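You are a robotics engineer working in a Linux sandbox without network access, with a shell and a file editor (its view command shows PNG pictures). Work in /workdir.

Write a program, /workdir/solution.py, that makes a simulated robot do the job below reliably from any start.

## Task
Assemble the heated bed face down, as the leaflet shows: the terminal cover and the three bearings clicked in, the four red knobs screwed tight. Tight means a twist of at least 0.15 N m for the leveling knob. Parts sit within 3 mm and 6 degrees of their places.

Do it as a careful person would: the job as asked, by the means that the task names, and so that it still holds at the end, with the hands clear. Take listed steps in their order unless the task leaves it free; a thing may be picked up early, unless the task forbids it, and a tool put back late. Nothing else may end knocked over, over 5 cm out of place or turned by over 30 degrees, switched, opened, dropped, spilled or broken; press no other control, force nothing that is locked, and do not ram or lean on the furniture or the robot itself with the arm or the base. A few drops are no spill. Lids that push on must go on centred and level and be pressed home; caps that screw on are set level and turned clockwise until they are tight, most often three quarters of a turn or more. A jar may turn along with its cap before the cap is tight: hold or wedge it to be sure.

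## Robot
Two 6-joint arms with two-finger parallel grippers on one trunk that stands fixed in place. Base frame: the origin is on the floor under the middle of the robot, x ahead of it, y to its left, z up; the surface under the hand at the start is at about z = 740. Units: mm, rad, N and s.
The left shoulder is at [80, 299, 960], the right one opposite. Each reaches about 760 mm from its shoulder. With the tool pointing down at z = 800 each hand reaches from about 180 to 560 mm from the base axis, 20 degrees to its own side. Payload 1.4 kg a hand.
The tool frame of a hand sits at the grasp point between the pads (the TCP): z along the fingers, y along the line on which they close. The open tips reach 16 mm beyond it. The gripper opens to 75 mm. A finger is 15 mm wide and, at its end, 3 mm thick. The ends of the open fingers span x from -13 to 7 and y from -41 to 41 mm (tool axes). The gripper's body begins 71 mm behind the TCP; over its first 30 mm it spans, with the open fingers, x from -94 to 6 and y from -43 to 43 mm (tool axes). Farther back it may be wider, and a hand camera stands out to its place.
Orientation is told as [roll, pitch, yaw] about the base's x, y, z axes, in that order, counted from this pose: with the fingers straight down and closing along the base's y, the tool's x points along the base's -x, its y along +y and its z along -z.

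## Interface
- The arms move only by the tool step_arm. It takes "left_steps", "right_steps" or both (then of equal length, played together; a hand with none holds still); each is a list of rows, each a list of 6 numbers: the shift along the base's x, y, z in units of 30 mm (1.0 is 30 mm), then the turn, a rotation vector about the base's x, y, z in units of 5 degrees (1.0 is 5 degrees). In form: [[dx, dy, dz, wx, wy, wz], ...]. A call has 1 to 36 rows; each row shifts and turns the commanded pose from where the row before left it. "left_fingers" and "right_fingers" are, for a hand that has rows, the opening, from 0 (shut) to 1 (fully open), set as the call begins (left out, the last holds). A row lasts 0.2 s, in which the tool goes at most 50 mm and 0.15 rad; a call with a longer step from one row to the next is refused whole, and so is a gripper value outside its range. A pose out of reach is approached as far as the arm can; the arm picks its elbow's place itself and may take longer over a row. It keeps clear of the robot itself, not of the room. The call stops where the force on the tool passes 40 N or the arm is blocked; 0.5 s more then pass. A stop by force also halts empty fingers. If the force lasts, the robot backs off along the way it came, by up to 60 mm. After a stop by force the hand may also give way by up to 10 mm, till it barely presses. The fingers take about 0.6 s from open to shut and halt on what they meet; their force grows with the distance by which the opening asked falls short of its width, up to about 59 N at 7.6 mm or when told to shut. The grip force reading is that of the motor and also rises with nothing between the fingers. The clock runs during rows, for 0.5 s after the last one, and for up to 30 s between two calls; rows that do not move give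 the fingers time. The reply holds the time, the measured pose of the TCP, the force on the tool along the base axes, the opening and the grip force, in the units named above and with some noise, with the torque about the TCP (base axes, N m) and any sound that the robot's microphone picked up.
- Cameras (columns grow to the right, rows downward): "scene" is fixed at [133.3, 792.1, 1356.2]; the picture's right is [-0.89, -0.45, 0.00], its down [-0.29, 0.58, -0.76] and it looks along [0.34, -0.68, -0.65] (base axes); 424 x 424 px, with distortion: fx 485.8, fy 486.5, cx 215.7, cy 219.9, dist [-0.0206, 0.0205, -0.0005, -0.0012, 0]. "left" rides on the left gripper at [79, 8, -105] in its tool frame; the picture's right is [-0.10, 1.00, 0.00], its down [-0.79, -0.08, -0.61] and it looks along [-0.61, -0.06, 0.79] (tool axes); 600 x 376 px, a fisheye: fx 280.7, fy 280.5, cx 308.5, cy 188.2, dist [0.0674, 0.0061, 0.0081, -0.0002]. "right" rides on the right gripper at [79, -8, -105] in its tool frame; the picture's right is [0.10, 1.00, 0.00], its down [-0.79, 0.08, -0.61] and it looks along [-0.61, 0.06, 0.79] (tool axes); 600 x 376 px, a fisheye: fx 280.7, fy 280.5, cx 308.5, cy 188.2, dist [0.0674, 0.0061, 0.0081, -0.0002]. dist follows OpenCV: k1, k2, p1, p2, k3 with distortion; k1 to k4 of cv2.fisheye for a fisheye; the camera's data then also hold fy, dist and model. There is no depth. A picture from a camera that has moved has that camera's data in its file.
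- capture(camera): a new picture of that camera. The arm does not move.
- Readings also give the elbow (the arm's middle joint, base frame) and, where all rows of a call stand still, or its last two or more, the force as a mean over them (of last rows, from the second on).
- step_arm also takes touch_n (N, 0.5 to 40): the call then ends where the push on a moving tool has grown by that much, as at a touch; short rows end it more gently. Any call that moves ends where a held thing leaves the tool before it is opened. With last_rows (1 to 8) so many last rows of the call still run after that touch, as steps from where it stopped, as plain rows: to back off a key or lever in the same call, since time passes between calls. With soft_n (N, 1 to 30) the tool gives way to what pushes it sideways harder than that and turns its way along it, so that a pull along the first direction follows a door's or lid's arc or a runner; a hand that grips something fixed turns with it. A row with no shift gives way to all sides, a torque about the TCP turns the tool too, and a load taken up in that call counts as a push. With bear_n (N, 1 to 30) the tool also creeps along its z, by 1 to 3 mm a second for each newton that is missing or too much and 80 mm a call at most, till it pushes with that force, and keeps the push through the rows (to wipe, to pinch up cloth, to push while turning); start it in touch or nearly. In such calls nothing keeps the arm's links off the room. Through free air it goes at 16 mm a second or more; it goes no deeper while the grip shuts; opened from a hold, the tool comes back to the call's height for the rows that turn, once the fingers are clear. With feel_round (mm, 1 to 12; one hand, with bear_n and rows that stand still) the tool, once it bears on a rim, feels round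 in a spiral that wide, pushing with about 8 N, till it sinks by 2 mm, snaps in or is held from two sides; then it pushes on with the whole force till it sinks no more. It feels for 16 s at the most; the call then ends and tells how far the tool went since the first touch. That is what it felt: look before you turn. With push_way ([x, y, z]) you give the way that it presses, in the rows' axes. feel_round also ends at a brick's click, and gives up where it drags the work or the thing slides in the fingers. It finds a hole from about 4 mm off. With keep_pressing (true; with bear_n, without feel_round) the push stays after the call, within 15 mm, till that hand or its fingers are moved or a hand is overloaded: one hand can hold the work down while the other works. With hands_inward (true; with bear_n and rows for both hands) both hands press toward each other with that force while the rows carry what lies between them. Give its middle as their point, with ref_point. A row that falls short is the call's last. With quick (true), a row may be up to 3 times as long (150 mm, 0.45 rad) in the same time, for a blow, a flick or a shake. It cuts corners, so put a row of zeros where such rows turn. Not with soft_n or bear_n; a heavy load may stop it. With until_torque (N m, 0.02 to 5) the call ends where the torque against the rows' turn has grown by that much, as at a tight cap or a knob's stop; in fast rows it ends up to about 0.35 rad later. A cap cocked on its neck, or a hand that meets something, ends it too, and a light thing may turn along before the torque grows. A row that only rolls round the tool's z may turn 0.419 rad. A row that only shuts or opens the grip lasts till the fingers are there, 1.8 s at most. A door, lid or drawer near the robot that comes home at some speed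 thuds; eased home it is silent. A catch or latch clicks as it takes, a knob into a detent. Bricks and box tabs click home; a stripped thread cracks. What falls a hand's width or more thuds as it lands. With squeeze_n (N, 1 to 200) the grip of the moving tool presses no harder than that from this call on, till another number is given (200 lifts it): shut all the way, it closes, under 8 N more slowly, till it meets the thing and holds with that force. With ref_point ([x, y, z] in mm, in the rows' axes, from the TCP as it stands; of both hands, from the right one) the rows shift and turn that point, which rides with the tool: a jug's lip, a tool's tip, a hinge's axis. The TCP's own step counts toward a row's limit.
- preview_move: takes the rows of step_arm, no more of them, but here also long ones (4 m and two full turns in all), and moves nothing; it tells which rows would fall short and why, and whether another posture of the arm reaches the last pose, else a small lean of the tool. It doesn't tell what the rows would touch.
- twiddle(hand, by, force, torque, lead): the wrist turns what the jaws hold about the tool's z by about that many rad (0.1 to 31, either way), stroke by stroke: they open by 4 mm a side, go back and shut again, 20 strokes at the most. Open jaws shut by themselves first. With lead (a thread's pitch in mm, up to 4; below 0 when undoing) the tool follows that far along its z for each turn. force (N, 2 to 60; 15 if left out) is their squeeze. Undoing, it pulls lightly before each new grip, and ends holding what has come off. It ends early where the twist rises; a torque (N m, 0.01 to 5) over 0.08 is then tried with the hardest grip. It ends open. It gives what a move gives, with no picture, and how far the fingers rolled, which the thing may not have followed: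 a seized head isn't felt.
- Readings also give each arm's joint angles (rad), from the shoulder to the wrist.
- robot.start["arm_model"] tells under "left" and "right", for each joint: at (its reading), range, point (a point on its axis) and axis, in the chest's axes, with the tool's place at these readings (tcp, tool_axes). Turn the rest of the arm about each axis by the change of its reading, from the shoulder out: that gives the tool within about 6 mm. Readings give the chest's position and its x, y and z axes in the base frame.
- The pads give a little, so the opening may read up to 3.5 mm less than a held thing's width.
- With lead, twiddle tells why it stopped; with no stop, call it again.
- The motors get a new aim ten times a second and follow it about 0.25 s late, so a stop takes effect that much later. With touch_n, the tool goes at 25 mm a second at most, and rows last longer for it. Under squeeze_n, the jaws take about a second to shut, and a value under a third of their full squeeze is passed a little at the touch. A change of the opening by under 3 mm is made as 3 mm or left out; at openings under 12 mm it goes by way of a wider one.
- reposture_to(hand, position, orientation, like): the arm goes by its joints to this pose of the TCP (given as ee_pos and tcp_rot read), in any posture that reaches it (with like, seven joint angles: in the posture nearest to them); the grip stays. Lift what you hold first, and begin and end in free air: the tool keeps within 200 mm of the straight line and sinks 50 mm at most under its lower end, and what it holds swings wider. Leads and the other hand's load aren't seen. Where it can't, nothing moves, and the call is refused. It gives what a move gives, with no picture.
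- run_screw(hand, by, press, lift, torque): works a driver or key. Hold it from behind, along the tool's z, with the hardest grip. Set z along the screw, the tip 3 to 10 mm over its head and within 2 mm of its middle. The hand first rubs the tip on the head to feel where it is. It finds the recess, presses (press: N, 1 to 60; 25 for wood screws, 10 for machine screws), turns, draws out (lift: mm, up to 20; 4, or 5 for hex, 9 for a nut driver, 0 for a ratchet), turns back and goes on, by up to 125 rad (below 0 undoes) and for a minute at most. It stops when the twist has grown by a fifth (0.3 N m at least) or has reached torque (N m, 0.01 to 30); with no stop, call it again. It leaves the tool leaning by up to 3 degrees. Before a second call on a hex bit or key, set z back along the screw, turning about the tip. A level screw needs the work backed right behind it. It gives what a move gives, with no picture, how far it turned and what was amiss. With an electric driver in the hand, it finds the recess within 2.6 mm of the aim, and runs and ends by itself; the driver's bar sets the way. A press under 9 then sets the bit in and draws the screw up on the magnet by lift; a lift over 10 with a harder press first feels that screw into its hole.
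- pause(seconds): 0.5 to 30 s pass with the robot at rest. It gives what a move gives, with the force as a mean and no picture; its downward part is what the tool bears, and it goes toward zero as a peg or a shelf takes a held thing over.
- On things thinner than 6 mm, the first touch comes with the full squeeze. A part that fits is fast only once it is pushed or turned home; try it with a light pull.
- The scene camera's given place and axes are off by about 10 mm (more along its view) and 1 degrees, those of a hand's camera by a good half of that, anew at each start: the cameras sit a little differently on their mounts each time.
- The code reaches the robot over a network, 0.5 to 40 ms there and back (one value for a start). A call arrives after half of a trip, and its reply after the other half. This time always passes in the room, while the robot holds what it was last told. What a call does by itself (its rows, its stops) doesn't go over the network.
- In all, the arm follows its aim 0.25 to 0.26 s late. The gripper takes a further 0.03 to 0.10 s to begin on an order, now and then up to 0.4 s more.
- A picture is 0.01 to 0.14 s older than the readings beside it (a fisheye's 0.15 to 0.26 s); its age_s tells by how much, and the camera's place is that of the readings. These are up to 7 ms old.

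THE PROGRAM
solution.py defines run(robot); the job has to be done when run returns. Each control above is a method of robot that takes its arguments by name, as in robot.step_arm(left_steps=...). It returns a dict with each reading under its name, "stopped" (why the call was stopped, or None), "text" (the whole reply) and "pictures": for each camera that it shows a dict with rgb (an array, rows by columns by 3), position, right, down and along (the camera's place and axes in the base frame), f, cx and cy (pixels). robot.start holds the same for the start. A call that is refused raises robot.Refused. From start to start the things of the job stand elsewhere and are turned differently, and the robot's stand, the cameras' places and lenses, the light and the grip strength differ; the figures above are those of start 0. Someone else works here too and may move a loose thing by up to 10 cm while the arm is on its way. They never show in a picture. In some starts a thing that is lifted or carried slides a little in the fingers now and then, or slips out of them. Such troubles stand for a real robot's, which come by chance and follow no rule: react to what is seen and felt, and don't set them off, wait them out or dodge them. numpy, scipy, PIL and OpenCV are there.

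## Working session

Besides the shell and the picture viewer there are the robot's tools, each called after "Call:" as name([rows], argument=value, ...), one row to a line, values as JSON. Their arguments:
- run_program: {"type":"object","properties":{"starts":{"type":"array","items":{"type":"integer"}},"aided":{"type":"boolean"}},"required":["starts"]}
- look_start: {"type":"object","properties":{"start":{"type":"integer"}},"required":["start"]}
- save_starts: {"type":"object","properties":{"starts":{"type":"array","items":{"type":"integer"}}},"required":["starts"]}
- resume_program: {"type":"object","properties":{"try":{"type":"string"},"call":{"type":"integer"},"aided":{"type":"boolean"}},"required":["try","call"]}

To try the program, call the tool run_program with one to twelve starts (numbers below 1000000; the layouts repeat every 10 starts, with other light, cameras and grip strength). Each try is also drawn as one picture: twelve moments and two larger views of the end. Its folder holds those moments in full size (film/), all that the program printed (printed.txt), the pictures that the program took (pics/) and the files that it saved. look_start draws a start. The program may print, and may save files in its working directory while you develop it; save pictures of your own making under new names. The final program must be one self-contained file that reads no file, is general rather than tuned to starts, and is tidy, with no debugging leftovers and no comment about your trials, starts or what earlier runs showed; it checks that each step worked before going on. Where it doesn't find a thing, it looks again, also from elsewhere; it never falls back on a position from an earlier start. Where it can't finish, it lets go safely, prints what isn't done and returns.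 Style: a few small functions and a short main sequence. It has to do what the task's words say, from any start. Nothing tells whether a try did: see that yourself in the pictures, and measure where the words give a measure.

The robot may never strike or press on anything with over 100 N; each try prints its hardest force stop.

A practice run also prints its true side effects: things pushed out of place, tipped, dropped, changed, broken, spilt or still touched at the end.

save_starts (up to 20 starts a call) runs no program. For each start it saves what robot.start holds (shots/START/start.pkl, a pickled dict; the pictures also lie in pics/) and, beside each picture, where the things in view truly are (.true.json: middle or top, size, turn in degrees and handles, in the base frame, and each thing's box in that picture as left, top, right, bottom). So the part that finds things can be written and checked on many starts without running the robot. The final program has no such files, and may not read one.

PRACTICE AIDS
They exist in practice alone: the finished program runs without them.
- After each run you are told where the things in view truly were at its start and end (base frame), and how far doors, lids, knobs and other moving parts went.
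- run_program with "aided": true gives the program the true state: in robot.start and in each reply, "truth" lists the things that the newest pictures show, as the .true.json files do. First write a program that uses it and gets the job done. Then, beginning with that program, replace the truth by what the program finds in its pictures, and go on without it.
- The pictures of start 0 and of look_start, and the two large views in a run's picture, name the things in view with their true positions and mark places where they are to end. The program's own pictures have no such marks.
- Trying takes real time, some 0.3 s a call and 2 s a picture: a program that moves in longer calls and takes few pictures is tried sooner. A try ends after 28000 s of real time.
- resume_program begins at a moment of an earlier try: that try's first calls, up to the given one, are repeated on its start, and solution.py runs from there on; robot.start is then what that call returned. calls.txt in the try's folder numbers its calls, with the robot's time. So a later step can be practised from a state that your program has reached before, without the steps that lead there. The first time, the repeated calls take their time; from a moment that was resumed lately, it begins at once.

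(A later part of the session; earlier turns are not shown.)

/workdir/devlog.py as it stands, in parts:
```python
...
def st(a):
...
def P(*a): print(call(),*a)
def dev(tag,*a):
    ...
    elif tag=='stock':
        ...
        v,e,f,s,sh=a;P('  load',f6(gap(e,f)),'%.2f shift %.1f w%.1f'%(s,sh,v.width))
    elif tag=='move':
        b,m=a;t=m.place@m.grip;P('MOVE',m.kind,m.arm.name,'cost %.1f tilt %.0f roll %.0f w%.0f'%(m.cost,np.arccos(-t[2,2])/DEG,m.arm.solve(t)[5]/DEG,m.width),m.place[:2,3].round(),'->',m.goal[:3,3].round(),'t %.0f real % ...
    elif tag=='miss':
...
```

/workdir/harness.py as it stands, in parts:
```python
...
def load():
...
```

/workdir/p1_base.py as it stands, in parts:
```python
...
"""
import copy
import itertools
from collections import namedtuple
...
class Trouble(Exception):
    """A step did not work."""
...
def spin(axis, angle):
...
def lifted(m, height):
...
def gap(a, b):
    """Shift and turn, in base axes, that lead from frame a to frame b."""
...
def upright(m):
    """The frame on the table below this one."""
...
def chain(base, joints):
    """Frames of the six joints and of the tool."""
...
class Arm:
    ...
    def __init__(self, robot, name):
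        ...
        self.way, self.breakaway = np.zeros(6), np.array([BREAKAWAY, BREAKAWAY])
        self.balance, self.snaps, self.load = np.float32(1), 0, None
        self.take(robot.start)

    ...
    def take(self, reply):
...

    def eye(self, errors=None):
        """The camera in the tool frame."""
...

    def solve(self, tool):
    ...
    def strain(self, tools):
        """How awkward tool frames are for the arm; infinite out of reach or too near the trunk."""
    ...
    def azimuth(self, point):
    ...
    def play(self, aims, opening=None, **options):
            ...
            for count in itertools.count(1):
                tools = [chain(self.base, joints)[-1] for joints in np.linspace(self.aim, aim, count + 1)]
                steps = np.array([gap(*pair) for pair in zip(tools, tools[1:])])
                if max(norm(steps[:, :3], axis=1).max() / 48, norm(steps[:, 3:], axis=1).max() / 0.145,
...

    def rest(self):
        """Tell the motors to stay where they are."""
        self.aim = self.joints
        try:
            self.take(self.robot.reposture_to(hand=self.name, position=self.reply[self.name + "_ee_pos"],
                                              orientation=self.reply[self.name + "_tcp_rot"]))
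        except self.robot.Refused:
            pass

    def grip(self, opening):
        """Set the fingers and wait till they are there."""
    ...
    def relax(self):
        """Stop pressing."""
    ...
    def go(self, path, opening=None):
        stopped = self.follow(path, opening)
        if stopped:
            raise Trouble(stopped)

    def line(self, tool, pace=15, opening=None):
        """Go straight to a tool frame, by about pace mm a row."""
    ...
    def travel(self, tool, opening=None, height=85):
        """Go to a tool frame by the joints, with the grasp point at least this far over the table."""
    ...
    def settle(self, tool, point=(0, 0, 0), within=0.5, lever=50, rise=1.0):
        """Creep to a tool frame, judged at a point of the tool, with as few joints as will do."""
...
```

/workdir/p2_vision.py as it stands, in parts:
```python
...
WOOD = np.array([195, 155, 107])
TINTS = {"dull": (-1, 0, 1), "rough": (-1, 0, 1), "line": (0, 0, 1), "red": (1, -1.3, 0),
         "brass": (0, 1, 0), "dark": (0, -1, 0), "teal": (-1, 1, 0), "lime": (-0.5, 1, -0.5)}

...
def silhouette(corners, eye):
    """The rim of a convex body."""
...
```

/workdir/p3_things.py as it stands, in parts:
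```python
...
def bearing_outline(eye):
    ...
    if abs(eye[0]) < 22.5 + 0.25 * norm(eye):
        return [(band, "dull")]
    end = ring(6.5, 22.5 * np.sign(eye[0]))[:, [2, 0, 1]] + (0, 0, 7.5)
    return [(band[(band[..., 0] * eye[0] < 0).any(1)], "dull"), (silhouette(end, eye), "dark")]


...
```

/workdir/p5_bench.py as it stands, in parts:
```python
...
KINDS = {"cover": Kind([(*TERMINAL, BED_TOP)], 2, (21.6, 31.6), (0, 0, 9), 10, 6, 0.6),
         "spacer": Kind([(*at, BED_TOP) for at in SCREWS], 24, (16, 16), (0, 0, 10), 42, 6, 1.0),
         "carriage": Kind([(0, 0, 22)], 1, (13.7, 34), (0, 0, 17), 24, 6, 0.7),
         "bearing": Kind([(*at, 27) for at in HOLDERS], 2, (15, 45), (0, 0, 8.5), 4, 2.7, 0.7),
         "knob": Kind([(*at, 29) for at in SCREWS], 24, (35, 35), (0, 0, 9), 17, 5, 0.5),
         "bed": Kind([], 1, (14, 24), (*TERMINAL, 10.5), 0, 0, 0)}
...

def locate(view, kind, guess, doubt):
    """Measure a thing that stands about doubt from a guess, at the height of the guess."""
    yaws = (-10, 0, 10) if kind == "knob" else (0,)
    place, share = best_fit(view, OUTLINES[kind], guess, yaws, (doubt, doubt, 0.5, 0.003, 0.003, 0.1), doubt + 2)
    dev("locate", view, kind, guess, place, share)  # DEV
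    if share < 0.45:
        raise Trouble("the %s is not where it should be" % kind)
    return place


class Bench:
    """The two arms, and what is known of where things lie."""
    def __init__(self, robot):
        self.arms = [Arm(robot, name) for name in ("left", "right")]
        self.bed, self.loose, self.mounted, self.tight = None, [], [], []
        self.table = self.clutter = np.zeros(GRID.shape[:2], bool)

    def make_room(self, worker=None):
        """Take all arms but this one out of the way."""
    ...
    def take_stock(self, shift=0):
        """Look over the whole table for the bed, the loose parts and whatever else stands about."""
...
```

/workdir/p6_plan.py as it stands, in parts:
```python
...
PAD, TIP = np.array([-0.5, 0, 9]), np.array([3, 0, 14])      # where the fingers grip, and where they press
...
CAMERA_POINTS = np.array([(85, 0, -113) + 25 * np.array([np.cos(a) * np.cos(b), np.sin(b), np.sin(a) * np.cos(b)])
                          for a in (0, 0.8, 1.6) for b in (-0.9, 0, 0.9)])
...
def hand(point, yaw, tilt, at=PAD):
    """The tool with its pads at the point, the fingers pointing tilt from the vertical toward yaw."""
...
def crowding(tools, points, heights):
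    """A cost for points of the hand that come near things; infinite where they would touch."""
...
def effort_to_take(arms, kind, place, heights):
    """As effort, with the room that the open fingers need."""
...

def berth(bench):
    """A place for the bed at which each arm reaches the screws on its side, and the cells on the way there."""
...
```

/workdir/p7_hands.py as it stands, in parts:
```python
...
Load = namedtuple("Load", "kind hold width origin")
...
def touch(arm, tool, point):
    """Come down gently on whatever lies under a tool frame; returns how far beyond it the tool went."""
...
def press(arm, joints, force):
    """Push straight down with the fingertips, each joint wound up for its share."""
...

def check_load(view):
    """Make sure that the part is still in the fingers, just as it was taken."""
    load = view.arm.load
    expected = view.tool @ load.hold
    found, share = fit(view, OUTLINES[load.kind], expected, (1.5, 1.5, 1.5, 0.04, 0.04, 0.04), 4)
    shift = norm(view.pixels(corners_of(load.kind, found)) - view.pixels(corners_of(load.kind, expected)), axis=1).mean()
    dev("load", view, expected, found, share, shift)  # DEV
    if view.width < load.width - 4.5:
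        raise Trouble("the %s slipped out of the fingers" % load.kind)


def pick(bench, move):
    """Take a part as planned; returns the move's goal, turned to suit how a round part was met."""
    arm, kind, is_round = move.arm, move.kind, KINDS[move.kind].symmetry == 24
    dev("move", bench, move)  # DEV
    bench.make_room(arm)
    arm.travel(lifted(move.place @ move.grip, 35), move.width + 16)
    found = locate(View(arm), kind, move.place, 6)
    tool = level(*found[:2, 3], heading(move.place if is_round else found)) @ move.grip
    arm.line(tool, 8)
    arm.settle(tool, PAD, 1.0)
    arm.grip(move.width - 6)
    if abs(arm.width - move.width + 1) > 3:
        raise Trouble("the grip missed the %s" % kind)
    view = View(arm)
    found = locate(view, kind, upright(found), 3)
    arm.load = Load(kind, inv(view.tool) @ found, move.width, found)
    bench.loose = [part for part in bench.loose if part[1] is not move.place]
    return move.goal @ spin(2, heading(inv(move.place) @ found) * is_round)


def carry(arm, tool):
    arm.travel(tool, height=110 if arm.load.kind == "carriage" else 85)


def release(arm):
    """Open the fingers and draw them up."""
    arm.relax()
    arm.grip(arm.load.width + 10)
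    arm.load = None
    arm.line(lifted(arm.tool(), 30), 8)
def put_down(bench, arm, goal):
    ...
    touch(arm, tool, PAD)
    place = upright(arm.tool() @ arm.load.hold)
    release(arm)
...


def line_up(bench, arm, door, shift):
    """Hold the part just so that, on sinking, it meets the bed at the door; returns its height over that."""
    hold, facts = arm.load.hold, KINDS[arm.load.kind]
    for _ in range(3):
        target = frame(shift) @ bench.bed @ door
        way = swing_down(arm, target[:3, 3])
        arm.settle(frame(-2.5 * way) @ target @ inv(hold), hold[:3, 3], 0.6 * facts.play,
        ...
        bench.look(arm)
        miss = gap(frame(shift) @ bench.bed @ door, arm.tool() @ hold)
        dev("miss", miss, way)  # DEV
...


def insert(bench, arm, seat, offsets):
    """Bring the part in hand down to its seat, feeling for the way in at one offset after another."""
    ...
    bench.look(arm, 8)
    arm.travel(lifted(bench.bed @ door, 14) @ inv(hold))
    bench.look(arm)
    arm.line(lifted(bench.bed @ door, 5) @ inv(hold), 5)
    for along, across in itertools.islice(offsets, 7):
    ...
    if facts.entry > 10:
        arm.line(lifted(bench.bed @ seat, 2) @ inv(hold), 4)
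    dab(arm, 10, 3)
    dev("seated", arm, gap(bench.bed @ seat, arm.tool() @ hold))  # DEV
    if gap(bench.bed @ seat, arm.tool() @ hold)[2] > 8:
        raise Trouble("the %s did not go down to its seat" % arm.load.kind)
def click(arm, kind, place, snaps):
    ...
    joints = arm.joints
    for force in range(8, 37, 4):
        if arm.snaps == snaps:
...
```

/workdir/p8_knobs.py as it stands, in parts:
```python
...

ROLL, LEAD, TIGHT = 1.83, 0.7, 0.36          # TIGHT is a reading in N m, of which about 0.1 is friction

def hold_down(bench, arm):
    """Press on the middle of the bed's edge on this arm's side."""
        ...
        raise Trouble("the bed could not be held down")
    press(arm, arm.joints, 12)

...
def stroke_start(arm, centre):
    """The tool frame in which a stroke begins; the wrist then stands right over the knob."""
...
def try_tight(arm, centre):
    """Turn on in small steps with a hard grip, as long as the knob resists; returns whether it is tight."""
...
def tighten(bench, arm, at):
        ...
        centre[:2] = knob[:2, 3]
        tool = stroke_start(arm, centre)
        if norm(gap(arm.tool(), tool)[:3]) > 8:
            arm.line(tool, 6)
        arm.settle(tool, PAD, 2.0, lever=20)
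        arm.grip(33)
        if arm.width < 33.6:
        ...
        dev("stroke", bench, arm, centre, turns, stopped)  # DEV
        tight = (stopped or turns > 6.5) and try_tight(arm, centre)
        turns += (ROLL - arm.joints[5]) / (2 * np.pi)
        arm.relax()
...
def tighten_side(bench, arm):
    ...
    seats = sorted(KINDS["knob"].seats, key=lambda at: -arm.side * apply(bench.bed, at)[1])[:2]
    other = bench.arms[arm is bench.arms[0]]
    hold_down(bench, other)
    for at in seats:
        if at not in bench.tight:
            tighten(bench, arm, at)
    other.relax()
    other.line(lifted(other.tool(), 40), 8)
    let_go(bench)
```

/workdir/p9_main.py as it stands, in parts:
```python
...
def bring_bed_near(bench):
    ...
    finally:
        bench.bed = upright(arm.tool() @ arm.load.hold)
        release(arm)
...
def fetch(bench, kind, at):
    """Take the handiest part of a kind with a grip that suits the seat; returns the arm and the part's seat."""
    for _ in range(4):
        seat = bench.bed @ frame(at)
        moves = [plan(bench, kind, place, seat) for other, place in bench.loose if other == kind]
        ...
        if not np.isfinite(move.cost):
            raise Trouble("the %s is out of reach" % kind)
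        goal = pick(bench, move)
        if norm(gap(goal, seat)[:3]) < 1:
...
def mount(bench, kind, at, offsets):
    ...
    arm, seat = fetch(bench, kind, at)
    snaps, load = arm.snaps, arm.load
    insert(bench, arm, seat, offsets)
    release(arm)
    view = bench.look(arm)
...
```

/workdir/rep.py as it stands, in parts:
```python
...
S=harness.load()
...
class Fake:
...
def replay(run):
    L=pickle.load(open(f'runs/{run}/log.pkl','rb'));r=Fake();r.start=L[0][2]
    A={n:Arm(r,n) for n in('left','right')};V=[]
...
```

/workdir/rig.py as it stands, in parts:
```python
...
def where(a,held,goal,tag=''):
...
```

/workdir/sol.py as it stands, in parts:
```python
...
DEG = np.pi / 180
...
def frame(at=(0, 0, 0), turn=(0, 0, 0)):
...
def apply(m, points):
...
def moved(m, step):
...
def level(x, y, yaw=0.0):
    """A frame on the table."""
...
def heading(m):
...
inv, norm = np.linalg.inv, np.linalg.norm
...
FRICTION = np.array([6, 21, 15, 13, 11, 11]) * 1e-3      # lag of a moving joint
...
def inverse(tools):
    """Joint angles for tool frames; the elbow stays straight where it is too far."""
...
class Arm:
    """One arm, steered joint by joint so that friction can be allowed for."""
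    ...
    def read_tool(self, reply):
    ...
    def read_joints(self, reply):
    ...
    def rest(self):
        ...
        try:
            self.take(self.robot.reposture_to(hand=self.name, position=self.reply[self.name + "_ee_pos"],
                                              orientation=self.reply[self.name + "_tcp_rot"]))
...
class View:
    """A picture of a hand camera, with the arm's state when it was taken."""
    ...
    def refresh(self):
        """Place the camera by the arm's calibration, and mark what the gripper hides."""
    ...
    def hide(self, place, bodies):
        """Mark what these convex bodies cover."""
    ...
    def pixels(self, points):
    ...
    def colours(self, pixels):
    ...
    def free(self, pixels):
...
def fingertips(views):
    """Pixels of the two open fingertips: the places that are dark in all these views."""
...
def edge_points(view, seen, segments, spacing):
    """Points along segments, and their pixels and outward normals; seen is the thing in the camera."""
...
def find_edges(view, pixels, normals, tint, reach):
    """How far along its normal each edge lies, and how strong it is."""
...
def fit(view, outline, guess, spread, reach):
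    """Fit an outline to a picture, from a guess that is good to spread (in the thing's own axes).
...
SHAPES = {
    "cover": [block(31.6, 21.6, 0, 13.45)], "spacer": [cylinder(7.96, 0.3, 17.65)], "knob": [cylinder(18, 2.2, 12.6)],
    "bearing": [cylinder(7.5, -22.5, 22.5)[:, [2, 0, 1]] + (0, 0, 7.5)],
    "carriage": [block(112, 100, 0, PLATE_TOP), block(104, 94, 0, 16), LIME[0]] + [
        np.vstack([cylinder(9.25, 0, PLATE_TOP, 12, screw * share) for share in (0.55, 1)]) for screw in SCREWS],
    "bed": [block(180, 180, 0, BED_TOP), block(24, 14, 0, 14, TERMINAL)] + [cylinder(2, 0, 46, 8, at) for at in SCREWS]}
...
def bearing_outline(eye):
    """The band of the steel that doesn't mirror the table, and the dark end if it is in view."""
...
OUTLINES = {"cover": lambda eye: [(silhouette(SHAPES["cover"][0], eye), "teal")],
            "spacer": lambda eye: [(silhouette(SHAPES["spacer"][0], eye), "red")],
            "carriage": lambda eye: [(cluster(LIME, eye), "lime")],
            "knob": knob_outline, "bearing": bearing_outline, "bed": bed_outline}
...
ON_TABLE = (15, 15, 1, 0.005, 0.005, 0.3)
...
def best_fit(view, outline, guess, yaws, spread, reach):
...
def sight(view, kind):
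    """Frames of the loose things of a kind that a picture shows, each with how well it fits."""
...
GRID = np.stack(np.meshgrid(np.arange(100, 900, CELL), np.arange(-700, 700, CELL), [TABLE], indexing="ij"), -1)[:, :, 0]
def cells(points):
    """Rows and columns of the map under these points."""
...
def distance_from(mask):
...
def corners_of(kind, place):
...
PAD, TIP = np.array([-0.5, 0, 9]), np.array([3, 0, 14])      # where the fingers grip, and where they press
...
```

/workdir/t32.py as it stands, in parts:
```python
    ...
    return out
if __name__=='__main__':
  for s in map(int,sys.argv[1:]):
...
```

```bash
cd /workdir && cat > t44.py <<'E'
import sys,warnings;warnings.simplefilter('ignore')
from rep import *
def prep(run,h):
    L=pickle.load(open(f'runs/{run}/log.pkl','rb'));r=Fake();r.start=L[0][2];a=Arm(r,h);q=a.joints;X=[]
    for i,(n,kw,rep) in enumerate(L):
        if h+'_ee_pos' not in rep: continue
        j=a.read_joints(rep);X.append((i,np.array(kw[h+'_steps'])*np.repeat([30,5*DEG],3) if h+'_steps' in kw else None,q,j,a.read_tool(rep) if i==0 or n=='reposture_to' and kw['hand']==h or rep.get('stopped') else None));q=j
    return a,X
def test(a,X,f,per_row=False):
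    D=[]
    for i,R,q,j,reset in X:
        if R is not None:
            C=[]
            for row in R:
                cmd=moved(cmd,row)
                if per_row: cmd=f(cmd)
                C.append(cmd)
            cmd=f(cmd)
            if len(C)>2: D.append(np.where(abs(j-q)>.004,inverse(frame(-a.base)@C[-2])-j-np.sign(j-q)*FRICTION,np.nan))
        if reset is not None: cmd=reset
    M=np.array([np.nanmedian(g,0) for g in np.array_split(np.array(D),10)])*1e3
    return np.sqrt(np.nanmean(M**2,0)).round(1)
def rp(g):
    def f(m): m=m.copy();m[:3,3]=np.round(m[:3,3]/g)*g;return m
    return f
if __name__=='__main__':
  for run in('052_start30','052_start31'):
    a,X=prep(run,'left');print(run,test(a,X,lambda m:m))
    for g in(1,.5,.1): print(g,test(a,X,rp(g)),test(a,X,rp(g),True))
E
python t44.py
```

```text
052_start30 [ 4.7  9.  20.   7.7  2.8  4.2]
1 [11.8 35.6 55.  19.1  4.2 12. ] [36.8 12.  29.1 24.8  5.3 41. ]
0.5 [ 8.3 30.7 48.8 18.   2.9  4.6] [ 6.8 31.1 47.6 19.5  4.  14.3]
0.1 [ 4.   8.9 19.   7.2  2.8  4.1] [ 2.   4.2 10.   6.   2.9  4.2]
052_start31 [ 6.3  5.1 17.1 11.3  2.1  5.4]
1 [ 9.7  9.9 16.6 12.7  3.1  9.2] [30.7 39.  77.9 36.7  5.3 25.7]
0.5 [ 8.7 10.6 49.9 33.3  2.1  7.5] [19.  30.9 90.9 31.6  3.  12.4]
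0.1 [ 5.9  4.5 13.4  9.8  2.1  5.3] [1.9 3.8 6.6 4.  2.  2.5]
```

```bash
cd /workdir && cat > t46.py <<'E'
from t44 import *
def eul(n):
    def f(m):
        m=rp(.1)(m);e=Rotation.from_matrix((m@inv(DOWN))[:3,:3]).as_euler('xyz').round(n);m[:3,:3]=Rotation.from_euler('xyz',e).as_matrix()@DOWN[:3,:3];return m
    return f
def quat(n):
    def f(m):
        m=rp(.1)(m);m[:3,:3]=Rotation.from_quat(Rotation.from_matrix(m[:3,:3]).as_quat().round(n)).as_matrix();return m
    return f
for run,h in(('052_start30','left'),('052_start31','left'),('052_start31','right')):
    a,X=prep(run,h);print(run,h,'pos',test(a,X,rp(.1),True))
    for nm,f in(('eul3',eul(3)),('eul4',eul(4)),('quat3',quat(3)),('quat4',quat(4))): print('  ',nm,test(a,X,f,True))
E
python t46.py
```

```text
052_start30 left pos [ 2.   4.2 10.   6.   2.9  4.2]
   eul3 [14.9 11.7 18.3 19.1 34.1 15.2]
   eul4 [ 2.1  4.1 10.2  6.   2.4  5.7]
   quat3 [14.8 49.2 85.6 98.8 32.9 10.2]
   quat4 [1.9 4.2 7.6 3.9 1.6 4.9]
052_start31 left pos [1.9 3.8 6.6 4.  2.  2.5]
   eul3 [ 7.7 37.9 72.9 67.  22.4 13.5]
   eul4 [2.2 4.  6.2 3.8 1.9 2.9]
   quat3 [ 7.8 23.3 39.9 34.8 15.3 31.4]
   quat4 [1.8 4.  4.9 3.9 2.7 3. ]
052_start31 right pos [2.1 1.7 7.8 3.5 3.7 4.8]
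   eul3 [ 4.1 12.4 30.7 29.1 11.   5.4]
   eul4 [2.2 2.1 9.3 4.8 3.8 4.7]
   quat3 [ 7.4 19.7 44.3 45.8 15.6  8.2]
   quat4 [ 2.6  3.1 13.4  9.3  5.3  5. ]
```

```bash
cd /workdir && for s in 30 31 37 39; do echo "== $s"; awk '/MOVE/{if(k)printf "%s n%d sh%.1f-%.1f s%.2f | ",k,n,mn,mx,ms; k=substr($3,1,2);n=0;mx=0;mn=9;ms=1} / load /{n++; if($6>mx)mx=$6; if($6<mn)mn=$6; if($4<ms)ms=$4} END{print ""}' runs/052_start$s/o.txt | sed 's/.. n0 sh9.0-0.0 s1.00 | //g'; done; grep -h "locate" runs/052_start3*/o.txt | awk '{k=$3; n[k]++; if($5<0.6)l[k]++} END{for(k in n)print k,n[k],l[k]}'
```

```text
== 30
co n5 sh0.2-0.4 s0.63 | sp n5 sh0.3-0.6 s0.88 | sp n7 sh0.1-0.2 s0.60 | sp n6 sh0.1-0.3 s0.90 | sp n5 sh0.1-0.3 s1.00 | ca n3 sh0.2-0.2 s0.81 | be n5 sh0.4-0.7 s0.57 | be n11 sh0.3-3.1 s0.14 | be n11 sh0.6-1.9 s0.32 | kn n5 sh0.2-0.4 s0.96 | kn n5 sh0.5-0.6 s0.91 | kn n4 sh2.6-2.7 s0.93 | 
== 31
co n4 sh0.3-0.7 s0.61 | sp n4 sh0.4-1.0 s0.75 | sp n13 sh0.1-0.3 s0.93 | sp n3 sh0.3-0.6 s0.96 | sp n3 sh0.1-0.3 s0.93 | ca n3 sh0.4-0.7 s0.74 | be n5 sh0.3-0.5 s0.68 | be n5 sh0.6-0.8 s0.66 | be n5 sh0.4-0.8 s0.34 | kn n5 sh0.5-0.6 s0.84 | kn n3 sh0.5-0.7 s0.85 | kn n11 sh0.2-0.6 s0.93 | 
== 37
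co n4 sh0.6-0.8 s0.56 | sp n5 sh0.1-0.2 s0.93 | sp n5 sh0.2-0.7 s0.86 | sp n5 sh0.2-0.5 s0.95 | sp n3 sh0.2-0.4 s0.85 | ca n5 sh0.5-0.6 s0.91 | 
== 39
co n5 sh0.8-1.4 s0.61 | sp n3 sh0.1-0.2 s0.92 | sp n3 sh0.3-0.6 s0.96 | sp n4 sh0.2-0.5 s0.96 | sp n3 sh0.2-0.5 s0.91 | ca n5 sh0.2-0.4 s0.75 | 
line 1 
spacer 58 4
bed 8 
carriage 15 
bearing 31 13
knob 80 1
locate(View(arm), 1 
cover 11 
```

```bash
cd /workdir && awk '$1+0>=1162 && $1+0<=1203' runs/052_start30/o.txt | cut -c1-110;  awk '$1+0>=640 && $1+0<=790' runs/052_start30/o.txt | grep -E "load|DAB" | cut -c1-80; ls runs/052_start30/o | awk -F_ '$1>=1162 && $1<=1203' | tr '\n' ' '
```

```text
1162   look [0.5,-0.,-0.2,0.,-0.1,-0.1] 0.95
1162  locate knob [0.6,0.9,0.1,-0.,-0.,-0.6] 0.96 w45.0 T[481, 70, 776] y179 t0
1162 MOVE knob right cost 1.9 tilt 20 roll -7 w35 [550. -85.] -> [339. -71. 769.] t 1487 real 1635
1164  locate knob [-3.4,5.,-0.3,-0.,0.,-0.4] 1.00 w51.0 T[534, -90, 746] y155 t0
1171  locate knob [0.2,-0.2,-0.4,0.,0.,-1.4] 1.00 w33.9 T[533, -88, 747] y155 t1
1173   load [-0.5,-0.3,-1.1,2.4,-1.,0.9] 0.93 shift 2.6 w33.9
1173   look [-0.3,2.5,0.1,0.,0.,0.2] 0.97
1175   load [-0.8,-0.7,-0.9,1.7,-0.6,0.8] 0.95 shift 2.7 w33.9
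1175   look [0.6,-0.2,0.2,-0.,0.,-0.] 0.98
1189   load [-0.6,-0.6,-1.,1.9,-0.9,0.9] 0.99 shift 2.6 w33.9
1189   look [0.1,-0.9,-0.,0.,0.,-0.1] 0.98
1189   miss [-0.48  0.31] h 2.8 0.7,0.6,0.4]
1195   load [-0.6,-0.7,-0.9,1.7,-0.9,0.6] 0.97 shift 2.6 w33.9
1195   look [-0.3,0.3,0.,-0.,0.,0.1] 0.98
1195   miss [ 0.04 -0.18] h 2.8 0.6,0.5,0.3]
1197  DAB 0 0 6.3 F[-2, -1, 2] T-0.03 w33.9/35 dq[0, 22, 1, 9, 1, 0]  
1199  seated [-0.2,-1.,2.3,-0.,0.5,0.1] F[-3, -2, 7] T-0.03 w33.9/35 dq[5, 34, 6, -11, -7, -4]  
1203   look [-0.,-0.7,0.,-0.,0.,0.3] 0.98
1203  locate knob [0.6,0.6,0.5,0.,-0.,0.8] 0.98 w45.0 T[327, -77, 776] y178 t0
1203 MOVE knob right cost 2.2 tilt 20 roll -6 w35 [ 581. -153.] -> [491. -71. 769.] t 1536 real 1686
658   load [0.,-0.4,0.1,-0.7,0.,-0.] 0.32 shift 0.6 w13.8
660   load [-0.1,0.5,0.3,1.3,-0.1,0.] 0.51 shift 0.6 w13.8
674   load [0.,0.1,0.,0.6,-0.,0.1] 0.34 shift 0.3 w13.8
687   load [-0.3,0.3,0.2,1.,-0.1,-0.1] 0.42 shift 0.7 w13.8
700   load [-0.1,0.9,0.1,2.3,-0.,-0.2] 0.40 shift 1.1 w13.8
701  DAB 0 0 -0.7 F[-3, 2, 3] T0.02 w13.8/34 dq[0, 43, -21, 11, -4, 3]  
716   load [-0.2,0.5,0.4,2.,-0.1,0.1] 0.53 shift 1.0 w13.8
729   load [0.3,1.1,0.2,3.4,0.1,0.5] 0.28 shift 1.6 w13.8
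742   load [-0.2,0.5,0.4,2.2,-0.1,0.1] 0.50 shift 1.0 w13.8
744  DAB -1 0 0.5 F[0, -1, 6] T0.05 w13.8/34 dq[0, 49, -5, 5, -2, -3]  
759   load [-0.1,1.,0.2,3.6,0.,0.1] 0.39 shift 1.5 w13.8
772   load [-0.2,-0.6,0.5,0.2,-0.1,0.1] 0.35 shift 1.5 w13.8
785   load [-1.3,0.9,0.1,2.9,-0.6,0.5] 0.14 shift 3.1 w13.8
787  DAB 1 0 4.6 F[0, 0, 3] T-0.01 w13.8/34 dq[-1, 38, -10, 18, -4, 3]  
1162_loc_knob.jpg 1162_look.jpg 1164_loc_knob.jpg 1171_loc_knob.jpg 1173_look.jpg 1175_look.jpg 1189_look.jpg 1195_look.jpg 1203_loc_knob.jpg 1203_look.jpg 
```

```bash
cd /workdir && cat > t47.py <<'E'
from rep import *
def views(run):
    A,V=replay(run);b,k,c=pickle.load(open(f'runs/{run}/step2.pkl','rb'))
    for a in b.arms: A[a.name].errors=a.errors
    for v in V: v.refresh()
    return {v.call:v for v in V}
if __name__=='__main__':
  ims=[]
  for run,calls in(('052_start39',(135,455)),('052_start37',(402,444)),('052_start30',(828,))):
    V=views(run)
    for c in calls:
        v=V[c];pad=apply(v.tool,PAD)
        best=max((best_fit(v,bearing_outline,level(*pad[:2]+d),range(0,180,20),ON_TABLE,8) for d in((0,0),(8,0),(-8,0),(0,8),(0,-8))),key=lambda f:f[1])
        seen=inv(v.camera)@best[0];print(run,c,'%.2f'%best[1],v.balance)
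        for seg,tint in bearing_outline(inv(seen)[:3,3]):
            pts,pix,nor=edge_points(v,seen,seg,7);fr=v.free(pix);o,s=find_edges(v,pix[fr],nor[fr],tint,2)
            print('  ',tint,s.round().astype(int).tolist())
        m=v.pixels(apply(best[0],[(0,0,7.5)]))[0];d=v.pixels(apply(best[0],[(0,5,7.5)]))[0]-m;d/=norm(d)
        pr=v.colours(m+np.arange(-26,27,3)[:,None]*d);print('   R',pr[:,0].round().astype(int).tolist(),'\n   R-B',(pr[:,0]-pr[:,2]).round().astype(int).tolist())
E
python t47.py | sed 's/, /,/g'
```

```text
052_start39 135 0.38 [1.    1.04  1.049]
   dull [14,15,15,16,12,11,11,13,15,20,26,27,22,11,10,9,11,10,11,11,12,13,13]
   dark [48,60,53,61,61,46,56,63,59]
   R [144,139,130,122,116,122,123,114,97,89,105,130,137,130,114,125,139,151] 
   R-B [71,67,64,59,55,39,23,16,12,11,15,22,33,48,55,61,70,73]
052_start39 455 0.39 [0.903 0.934 0.939]
   dull [15,16,15,15,11,12,11,12,16,18,29,23,15,11,11,12,13,13,14,14,14,12]
   dark [47,61,64,60,58,42,68,52]
   R [152,145,138,133,127,123,125,121,108,107,125,138,136,134,135,143,151,159] 
   R-B [73,70,68,64,61,42,25,20,15,15,19,25,39,58,66,68,73,76]
052_start37 402 0.44 [1.189 1.174 1.176]
   dull [17,15,14,12,4,1,3,13,13,12,32,30,32,33,16,4,18,30,28,31,26]
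   R [171,175,161,153,247,253,196,222,266,201,205,271,278,265,238,249,240,226] 
   R-B [77,75,56,13,4,2,2,-2,-1,-1,-6,-9,-6,-5,-6,-4,0,3]
052_start37 444 0.00 [1.071 1.054 1.049]
   dull [4,-3,0,10,5,-4,5,8,1,3,12,8,7]
   dark [8,5,4,7,12,13,9,4,2,8,9,25,10]
   R [171,171,160,162,156,146,142,138,129,129,124,120,119,114,109,104,111,104] 
   R-B [10,12,9,10,12,12,10,14,13,17,15,15,17,18,15,18,20,21]
052_start30 828 0.47 [1.01  1.026 1.07 ]
   dull [10,11,10,10,11,12,12,12,13,14,19,16,18,15,16,17,16,18,20,20]
   R [108,110,110,107,126,105,72,232,173,108,90,97,97,83,66,71,88,102] 
   R-B [52,51,52,49,35,17,8,-9,1,14,30,39,45,41,31,33,40,46]
```

```bash
cd /workdir && python - <<'E'
s=open('p2_vision.py').read()
s=s.replace('''TINTS = {"dull": (-1, 0, 1), "rough": (-1, 0, 1), "line": (0, 0, 1), "red": (1, -1.3, 0),
         "brass"''','''TINTS = {"dull": (-1, 0, 1), "rough": (-1, 0, 1), "steel": (-1.7, 0, 1.7), "line": (0, 0, 1), "red": (1, -1.3, 0),
         "brass"''')
open('p2_vision.py','w').write(s)
s=open('p3_things.py').read()
s=s.replace('return [(band, "dull")]','return [(band, "steel")]').replace('.any(1)], "dull"), (silhouette(end','.any(1)], "steel"), (silhouette(end')
open('p3_things.py','w').write(s)
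E
cat t36.py | head -40
```

```text
from rep import *
import vis,sys,time
S.dev=lambda *a:None
ims=[]
def tdesc(m):
    t=m.place@m.grip;return '%s t%.0f r%.0f'%(m.arm.name[0],np.arccos(-t[2,2])/DEG,m.arm.solve(t)[5]/DEG)
for s in map(int,sys.argv[1:]):
    A,V=replay(f'050_start{s}')
    B,bed=pickle.load(open(f'runs/050_start{s}/state0.pkl','rb'))
    for a,b in zip(A.values(),B): a.errors=b.errors
    V=[v for v in V if v.call>84]
    for v in V: v.refresh()
    b=Bench.__new__(Bench);b.arms=list(A.values());b.bed=bed;b.loose=[];b.mounted=[];b.table=b.clutter=np.zeros(GRID.shape[:2],bool)
    b.make_room=lambda *a:None;S.survey=lambda arm,shift:[v for v in V if v.arm is arm]
    t0=time.time();b.take_stock();t1=time.time();goal,way=berth(b);t2=time.time()
    print(s,'bed',gap(bed,b.bed)[:2].round(1),'->',goal[:2,3],round(heading(goal)/DEG),'t %.1f %.1f'%(t1-t0,t2-t1))
    im=np.zeros(way.shape+(3,),np.uint8);im[b.table]=90;im[way]=(90,140,90);im[b.clutter]=(200,0,0);im[relief(b.things())>0]=(0,90,255)
    out=[]
    zone=spanned(np.vstack([corners_of('bed',b.bed),corners_of('bed',goal)]))
    for kind,place in list(b.loose):
        if distance_from(relief([(kind,place)])>0)[way].min(initial=99)<14:
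            m=plan(b,kind,place,goal@frame(KINDS[kind].seats[0]),zone);out.append('%s %.1f %s->%s'%(kind[:3],m.cost,tdesc(m),m.goal[:2,3].astype(int)))
            b.loose=[p for p in b.loose if p[1] is not place]+[(kind,m.goal)];im[relief([(kind,m.goal)])>0]=(255,255,0)
    h=b.heights(b.bed);c=effort_to_take(b.arms,'bed',b.bed,h)+effort(b.arms,'bed',[goal],h)[0];c,a,tu,ti=cheapest(c)
    print('   clear',' | '.join(out),'| drag %.1f'%c,a,tu,round(TILTS[ti]/DEG));b.bed=goal
    for kind in list(KINDS)[:5]:
        out=[];parts=[p for k,p in b.loose if k==kind];mid=np.mean([p[:3,3] for p in parts],0)
        for seat in sorted(KINDS[kind].seats,key=lambda s_:-norm(apply(b.bed,s_)-mid)):
            for n in range(3):
                m=min((plan(b,kind,p,b.bed@frame(seat)) for k,p in b.loose if k==kind),key=lambda m:m.cost)
                b.loose=[p for p in b.loose if p[1] is not m.place]
                out.append('%.1f %s'%(m.cost,tdesc(m))+('>spot' if m.goal[2,3]<742 else ''))
                if m.goal[2,3]>742 or not np.isfinite(m.cost): b.mounted.append((kind,frame(seat)));break
                b.loose.append((kind,m.goal));im[relief([(kind,m.goal)])>0]=(255,0,255)
        print('  ',kind[:3],' | '.join(out))
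    print('   t %.0f'%(time.time()-t2))
    ims.append(cv2.resize(im[::-1,::-1],None,fx=1.5,fy=1.5,interpolation=cv2.INTER_NEAREST))
pickle.dump(ims,open('v/ims%s.pkl'%sys.argv[1],'wb'))
```

```bash
cd /workdir && cat > t48.py <<'E'
# bearing sighting on the survey pictures of run 050: all candidates, with weights
from rep import *
S.dev=lambda *a:None
for s in map(int,sys.argv[1:]):
    A,V=replay(f'050_start{s}')
    B,bed=pickle.load(open(f'runs/050_start{s}/state0.pkl','rb'))
    for a,b in zip(A.values(),B): a.errors=b.errors
    V=[v for v in V if v.call>84]
    for v in V: v.refresh();v.hide(bed,SHAPES['bed'])
    seen=[(p,sh,sh/norm(p[:3,3]-v.camera[:3,3])*300) for v in V for p,sh in sight(v,'bearing')];T=[]
    for p,sh,w in sorted(seen,key=lambda x:-x[2]):
        m=[t for t in T if norm(t[0][:2,3]-p[:2,3])<18]
        if m: m[0][1]+=w;m[0][2].append(round(sh,2))
        else: T.append([p,w,[round(sh,2)]])
    print(s,' '.join('(%d,%d,%d) %.1f/%d'%(*t[0][:2,3],heading(t[0])/DEG,t[1],len(t[2])) for t in sorted(T,key=lambda t:-t[1])))
E
sed -i '2a import sys' t48.py; (python t48.py 30 31 32 33 34 > v/o1.txt & python t48.py 35 36 37 38 39 > v/o2.txt; wait); cat v/o1.txt v/o2.txt
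```

```text
30 (407,336,102) 3.4/5 (320,238,161) 3.4/5 (610,319,110) 2.6/4
31 (433,138,43) 3.8/6 (362,156,72) 3.7/5 (358,232,117) 3.6/5 (501,-274,38) 0.5/1
32 (555,150,24) 5.5/9 (388,147,74) 3.7/5 (433,405,32) 1.8/3
33 (529,232,32) 3.9/6 (714,100,-2) 2.8/5 (691,-16,97) 1.1/2
34 (430,319,42) 2.6/4 (650,111,58) 2.4/4 (673,-72,99) 2.2/4
35 (411,320,4) 3.1/5 (683,-22,36) 1.5/3 (522,364,155) 1.4/2 (506,-261,152) 0.3/1
36 (615,154,37) 5.5/9 (360,210,6) 3.5/5 (497,400,178) 1.9/3
37 (646,137,80) 4.4/7 (652,225,91) 4.4/7 (600,70,94) 3.9/6
38 (659,96,69) 4.2/7 (409,122,-31) 3.9/6 (515,314,128) 2.3/4
39 (585,161,113) 4.9/8 (319,160,52) 3.9/5 (403,110,118) 2.7/4
```

```bash
cd /workdir && python - <<'E'
def sub(fn,*pairs):
    s=open(fn).read()
    for a,b in pairs:
        assert s.count(a)==1,(fn,a,s.count(a))
        s=s.replace(a,b)
    open(fn,'w').write(s)
sub('p1_base.py',
('''                tools = [chain(self.base, joints)[-1] for joints in np.linspace(self.aim, aim, count + 1)]
''','''                tools = np.array([chain(self.base, joints)[-1] for joints in np.linspace(self.aim, aim, count + 1)])
                tools[:, :3, 3] = tools[:, :3, 3].round(1)      # the robot keeps its command in tenths of a mm
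'''),
('''        """Tell the motors to stay where they are."""
        self.aim = self.joints
        try:
            self.take(self.robot.reposture_to(hand=self.name, position=self.reply[self.name + "_ee_pos"],
                                              orientation=self.reply[self.name + "_tcp_rot"]))
        except self.robot.Refused:
            pass
''','''        """Tell the motors of both arms to stay where they are."""
        reply = self.reply
        for arm in (self.other, self):
            arm.take(reply)
            arm.aim = arm.joints
            with contextlib.suppress(self.robot.Refused):
                reply = arm.take(self.robot.reposture_to(hand=arm.name, position=reply[arm.name + "_ee_pos"],
                                                         orientation=reply[arm.name + "_tcp_rot"]))
'''),
('import copy\n','import contextlib\nimport copy\n'),
('self.balance, self.snaps, self.load = np.float32(1), 0, None','self.balance, self.snaps, self.load, self.other = np.float32(1), 0, None, None'))
sub('p5_bench.py',
('''        self.bed, self.loose, self.mounted, self.tight = None, [], [], []
''','''        self.arms[0].other, self.arms[1].other = self.arms[::-1]
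        self.bed, self.loose, self.mounted, self.tight = None, [], [], []
'''),
('''def locate(view, kind, guess, doubt):
    """Measure a thing that stands about doubt from a guess, at the height of the guess."""
''','''def measure(view, kind, guess, doubt):
    """Where a thing stands, about doubt from a guess and at its height; None if it isn't there."""
'''),
('''    if share < 0.45:
        raise Trouble("the %s is not where it should be" % kind)
    return place
''','''    return place if share > 0.45 else None


def locate(view, kind, guess, doubt):
    place = measure(view, kind, guess, doubt)
    if place is None:
        raise Trouble("the %s is not where it should be" % kind)
    return place
'''))
s=open('p7_hands.py').read()
a,b=s.index("def check_load(view):"),s.index("def carry(arm, tool):")
s=s[:a]+'''def check_load(view):
    """Make sure that the part is still in the fingers, and keep track of it if it has slid."""
    load = view.arm.load
    if view.width < load.width - 4.5:
        raise Trouble("the %s slipped out of the fingers" % load.kind)
    expected = view.tool @ load.hold
    found, share = fit(view, OUTLINES[load.kind], expected, (2, 2, 2, 0.05, 0.05, 0.05), 8)
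    before, after = (view.pixels(corners_of(load.kind, place)) for place in (expected, found))
    dev("load", view, expected, found, share, norm(after - before, axis=1).mean())  # DEV
    if share > 0.6 and norm(after - before, axis=1).mean() > 2:
        view.arm.load = load._replace(hold=inv(view.tool) @ found)


def straddle(arm, tool, within, lever):
    """Come straight down to a tool frame, with the open fingers on either side of a part."""
    if arm.tool()[2, 3] > tool[2, 3] + 10:
        arm.line(lifted(tool, 20), 8)
        arm.settle(lifted(tool, 20), PAD, 2.5, lever=20, rise=0.3)
        arm.line(tool, 7)
    arm.settle(tool, PAD, within, lever)


def pick(bench, move):
    """Take a part as planned; returns the move's goal, turned to suit how a round part was met."""
    arm, kind, is_round = move.arm, move.kind, KINDS[move.kind].symmetry == 24
    dev("move", bench, move)  # DEV
    bench.make_room(arm)
    arm.travel(lifted(move.place @ move.grip, 35), move.width + 16)
    arm.rest()
    found = locate(View(arm), kind, move.place, 6)
    straddle(arm, level(*found[:2, 3], heading(move.place if is_round else found)) @ move.grip, 1.0, 50)
    arm.grip(move.width - 6)
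    if abs(arm.width - move.width + 1) > 3:
        raise Trouble("the grip missed the %s" % kind)
    view = View(arm)
    centred = upright(frame(-apply(inv(view.tool) @ found, KINDS[kind].grip)[1] * view.tool[:3, 1]) @ found)
    found = measure(view, kind, centred, 2)
    found = centred if found is None else found
    dev("hold", view, centred, found)  # DEV
    arm.load = Load(kind, inv(view.tool) @ found, move.width, found)
    bench.loose = [part for part in bench.loose if part[1] is not move.place]
    return move.goal @ spin(2, heading(inv(move.place) @ found) * is_round)


def rake(bench, kind, place):
    """Draw a part that cannot be gripped to a better place with the fingertips."""
    arm, tool, pull = plan_rake(bench, kind, place)
    bench.make_room(arm)
    arm.travel(lifted(tool, 40), 0)
    found = locate(View(arm), kind, place, 8)
    touch(arm, frame(gap(place, found)[:3] * (1, 1, 0)) @ tool, TIP)
    dev("rake", arm, tool, pull)  # DEV
    arm.line(frame(pull - (0, 0, 15)) @ arm.tool(), 4)
    dev("rake", arm, tool, pull)  # DEV
    arm.line(lifted(arm.tool(), 40), 8)
    bench.take_stock()


'''+s[b:]
open('p7_hands.py','w').write(s)
sub('p7_hands.py',
('''    hold, facts = arm.load.hold, KINDS[arm.load.kind]
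    for _ in range(3):
        target = frame(shift) @ bench.bed @ door
''','''    facts = KINDS[arm.load.kind]
    for _ in range(3):
        hold, target = arm.load.hold, frame(shift) @ bench.bed @ door
'''),
("miss = gap(frame(shift) @ bench.bed @ door, arm.tool() @ hold)","miss = gap(frame(shift) @ bench.bed @ door, arm.held())"),
('''    hold, facts = arm.load.hold, KINDS[arm.load.kind]
    door = lifted(seat, facts.entry)
    tool = bench.bed @ door @ inv(hold)
''','''    facts = KINDS[arm.load.kind]
    door = lifted(seat, facts.entry)
    tool = bench.bed @ door @ inv(arm.load.hold)
'''),
("arm.travel(lifted(bench.bed @ door, 14) @ inv(hold))","arm.travel(lifted(bench.bed @ door, 14) @ inv(arm.load.hold))"),
("arm.line(lifted(bench.bed @ door, 5) @ inv(hold), 5)","arm.line(lifted(bench.bed @ door, 5) @ inv(arm.load.hold), 5)"),
("arm.line(lifted(bench.bed @ seat, 2) @ inv(hold), 4)","arm.line(lifted(bench.bed @ seat, 2) @ inv(arm.load.hold), 4)"),
('gap(bench.bed @ seat, arm.tool() @ hold))  # DEV','gap(bench.bed @ seat, arm.held()))  # DEV'),
("if gap(bench.bed @ seat, arm.tool() @ hold)[2] > 8:","if gap(bench.bed @ seat, arm.held())[2] > 8:"),
("place = upright(arm.tool() @ arm.load.hold)","place = upright(arm.held())"),
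("for force in range(8, 37, 4):","for force in range(10, 35, 4):"))
sub('p1_base.py',('''    def eye(self, errors=None):''','''    def held(self):
        """Where the part in hand is."""
        return self.tool() @ self.load.hold

    def eye(self, errors=None):'''))
sub('p6_plan.py',('''def berth(bench):''','''def plan_rake(bench, kind, place):
    """The arm, the tool frame on the part and the pull that leave it easiest to grip."""
    heights, options = bench.heights(place), []
    room, top = distance_from(heights > 0), SHAPES[kind][0][:, 2].max()
    for arm, veer in itertools.product(bench.arms, np.arange(-40, 41, 10) * DEG):
        way = apply(spin(2, arm.azimuth(place[:3, 3]) + veer), (-1, 0, 0))
        spot = apply(place, (0, 0, top)) - 18 * way * (kind == "bearing")
        gain = effort_to_take(bench.arms, kind, frame(55 * way) @ place, heights).min()
        tight = max(30 - room[cells(place[:3, 3] + np.outer(range(20, 90, 10), way))].min(), 0)
        for tilt, roll in itertools.product(np.arange(10, 64, 4) * DEG, (0, -1.6, 1.6)):
            tool = hand(spot, arm.azimuth(spot), tilt, TIP) @ spin(2, roll)
            tool = frame(spot - apply(tool, TIP)) @ tool
            tools = np.array([frame(shift) @ tool for shift in ((0, 0, 60), (0, 0, -top), 70 * way - (0, 0, top))])
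            cost = (arm.strain(tools) + crowding(tools, CAMERA_POINTS, heights)).max() + (tilt / 0.5) ** 2
            options.append((cost + gain + tight + abs(veer), arm, tool, 70 * way))
    cost, arm, tool, pull = min(options, key=lambda option: option[0])
    if not np.isfinite(cost):
        raise Trouble("the %s is out of reach" % kind)
    return arm, tool, pull


def berth(bench):'''))
sub('p8_knobs.py',
("ROLL, LEAD, TIGHT = 1.83, 0.7, 0.36 ","ROLL, LEAD, TIGHT = 1.83, 0.7, 0.36 "),
('''        tool = stroke_start(arm, centre)
        if norm(gap(arm.tool(), tool)[:3]) > 8:
            arm.line(tool, 6)
        arm.settle(tool, PAD, 2.0, lever=20)
''','''        straddle(arm, stroke_start(arm, centre), 2.0, 20)
'''),
('''        tight = (stopped or turns > 6.5) and try_tight(arm, centre)
''','''        if stopped:
            press(arm.other, arm.other.joints, HOLD)
        tight = (stopped or turns > 6.5) and try_tight(arm, centre)
'''),
("    press(arm, arm.joints, 12)","    press(arm, arm.joints, HOLD)"),
("ROLL, LEAD, TIGHT = 1.83, 0.7, 0.36          #","ROLL, LEAD, HOLD, TIGHT = 1.83, 0.7, 12, 0.36      #"),
('''    other = bench.arms[arm is bench.arms[0]]
    hold_down(bench, other)
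''','''    hold_down(bench, arm.other)
'''),
('''    other.relax()
    other.line(lifted(other.tool(), 40), 8)
''','''    arm.other.relax()
    arm.other.line(lifted(arm.other.tool(), 40), 8)
'''))
sub('p9_main.py',
("bench.bed = upright(arm.tool() @ arm.load.hold)","bench.bed = upright(arm.held())"),
('''    for _ in range(4):
        seat = bench.bed @ frame(at)''','''    for _ in range(6):
        seat = bench.bed @ frame(at)'''),
('''            raise Trouble("the %s is out of reach" % kind)
        goal = pick(bench, move)''','''            rake(bench, kind, move.place)
            continue
        goal = pick(bench, move)'''),
('''    snaps, load = arm.snaps, arm.load
    insert(bench, arm, seat, offsets)
    release(arm)''','''    snaps = arm.snaps
    insert(bench, arm, seat, offsets)
    load = arm.load
    release(arm)'''))
sub('devlog.py',("    elif tag=='move':","""    elif tag=='hold':
        v,c,f=a;P('  hold',(v.tool[:3,:3].T@gap(c,f)[:3]).round(1))
    elif tag=='rake':
        arm,t,p=a;P(' RAKE',arm.name,'tilt %.0f roll %.0f'%(np.arccos(-t[2,2])/DEG,arm.joints[5]/DEG),apply(arm.tool(),TIP).round(),p.round(),st(arm))
    elif tag=='move':"""))
E
cat > t49.py <<'E'
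from rep import *
import sys
S.dev=lambda *a:None
for s in (33,35,34):
    A,V=replay(f'050_start{s}')
    B,bed=pickle.load(open(f'runs/050_start{s}/state0.pkl','rb'))
    for a,b in zip(A.values(),B): a.errors=b.errors
    V=[v for v in V if v.call>84]
    for v in V: v.refresh()
    b=Bench.__new__(Bench);b.arms=list(A.values());b.bed=bed;b.loose=[];b.mounted=[];b.table=b.clutter=np.zeros(GRID.shape[:2],bool)
    b.make_room=lambda *a:None;S.survey=lambda arm,shift:[v for v in V if v.arm is arm]
    b.take_stock();b.bed=berth(b)[0];b.loose=[p for p in b.loose if p[0] in('bearing','knob')]
    for k,p in b.loose:
        if k=='bearing' and p[0,3]>640:
            import time;t0=time.time()
            try: arm,t,pull=plan_rake(b,k,p);print(s,p[:2,3].round(),round(heading(p)/DEG),'take %.1f'%effort_to_take(b.arms,k,p,b.heights(p)).min(),arm.name,'tilt %.0f'%(np.arccos(-t[2,2])/DEG),arm.solve(t).round(2),pull.round(),'%.1fs'%(time.time()-t0))
            except Trouble as e: print(s,p[:2,3],e)
E
python t49.py
```

```text
33 [714. 101.] -3 take inf left tilt 50 [-0.2   1.33  0.89  0.01 -0.05  1.54] [-70.  -4.   0.] 1.0s
33 [692. -16.] 98 take inf right tilt 54 [ 0.35  1.37  0.85 -0.08  0.04 -1.53] [-70.  -5.   0.] 1.0s
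35 [684. -22.] 36 take inf right tilt 50 [ 0.48  1.33  0.91  0.07 -0.06  1.49] [-64. -28.   0.] 1.0s
34 [650. 111.] 59 take 1.4 left tilt 34 [-0.22  1.17  1.03  0.33 -0.04  1.5 ] [-67.  21.   0.] 1.0s
34 [673. -73.] 100 take inf right tilt 46 [ 0.25  1.3   0.92  0.16  0.14 -1.49] [-66. -24.   0.] 1.0s
```

```bash
cd /workdir && python mo.py 3 170 30 440 260 1.5 052_31:642 052_31:720 052_31:792 052_37:560 052_37:553 052_30:785
```

```text
(no output)
```

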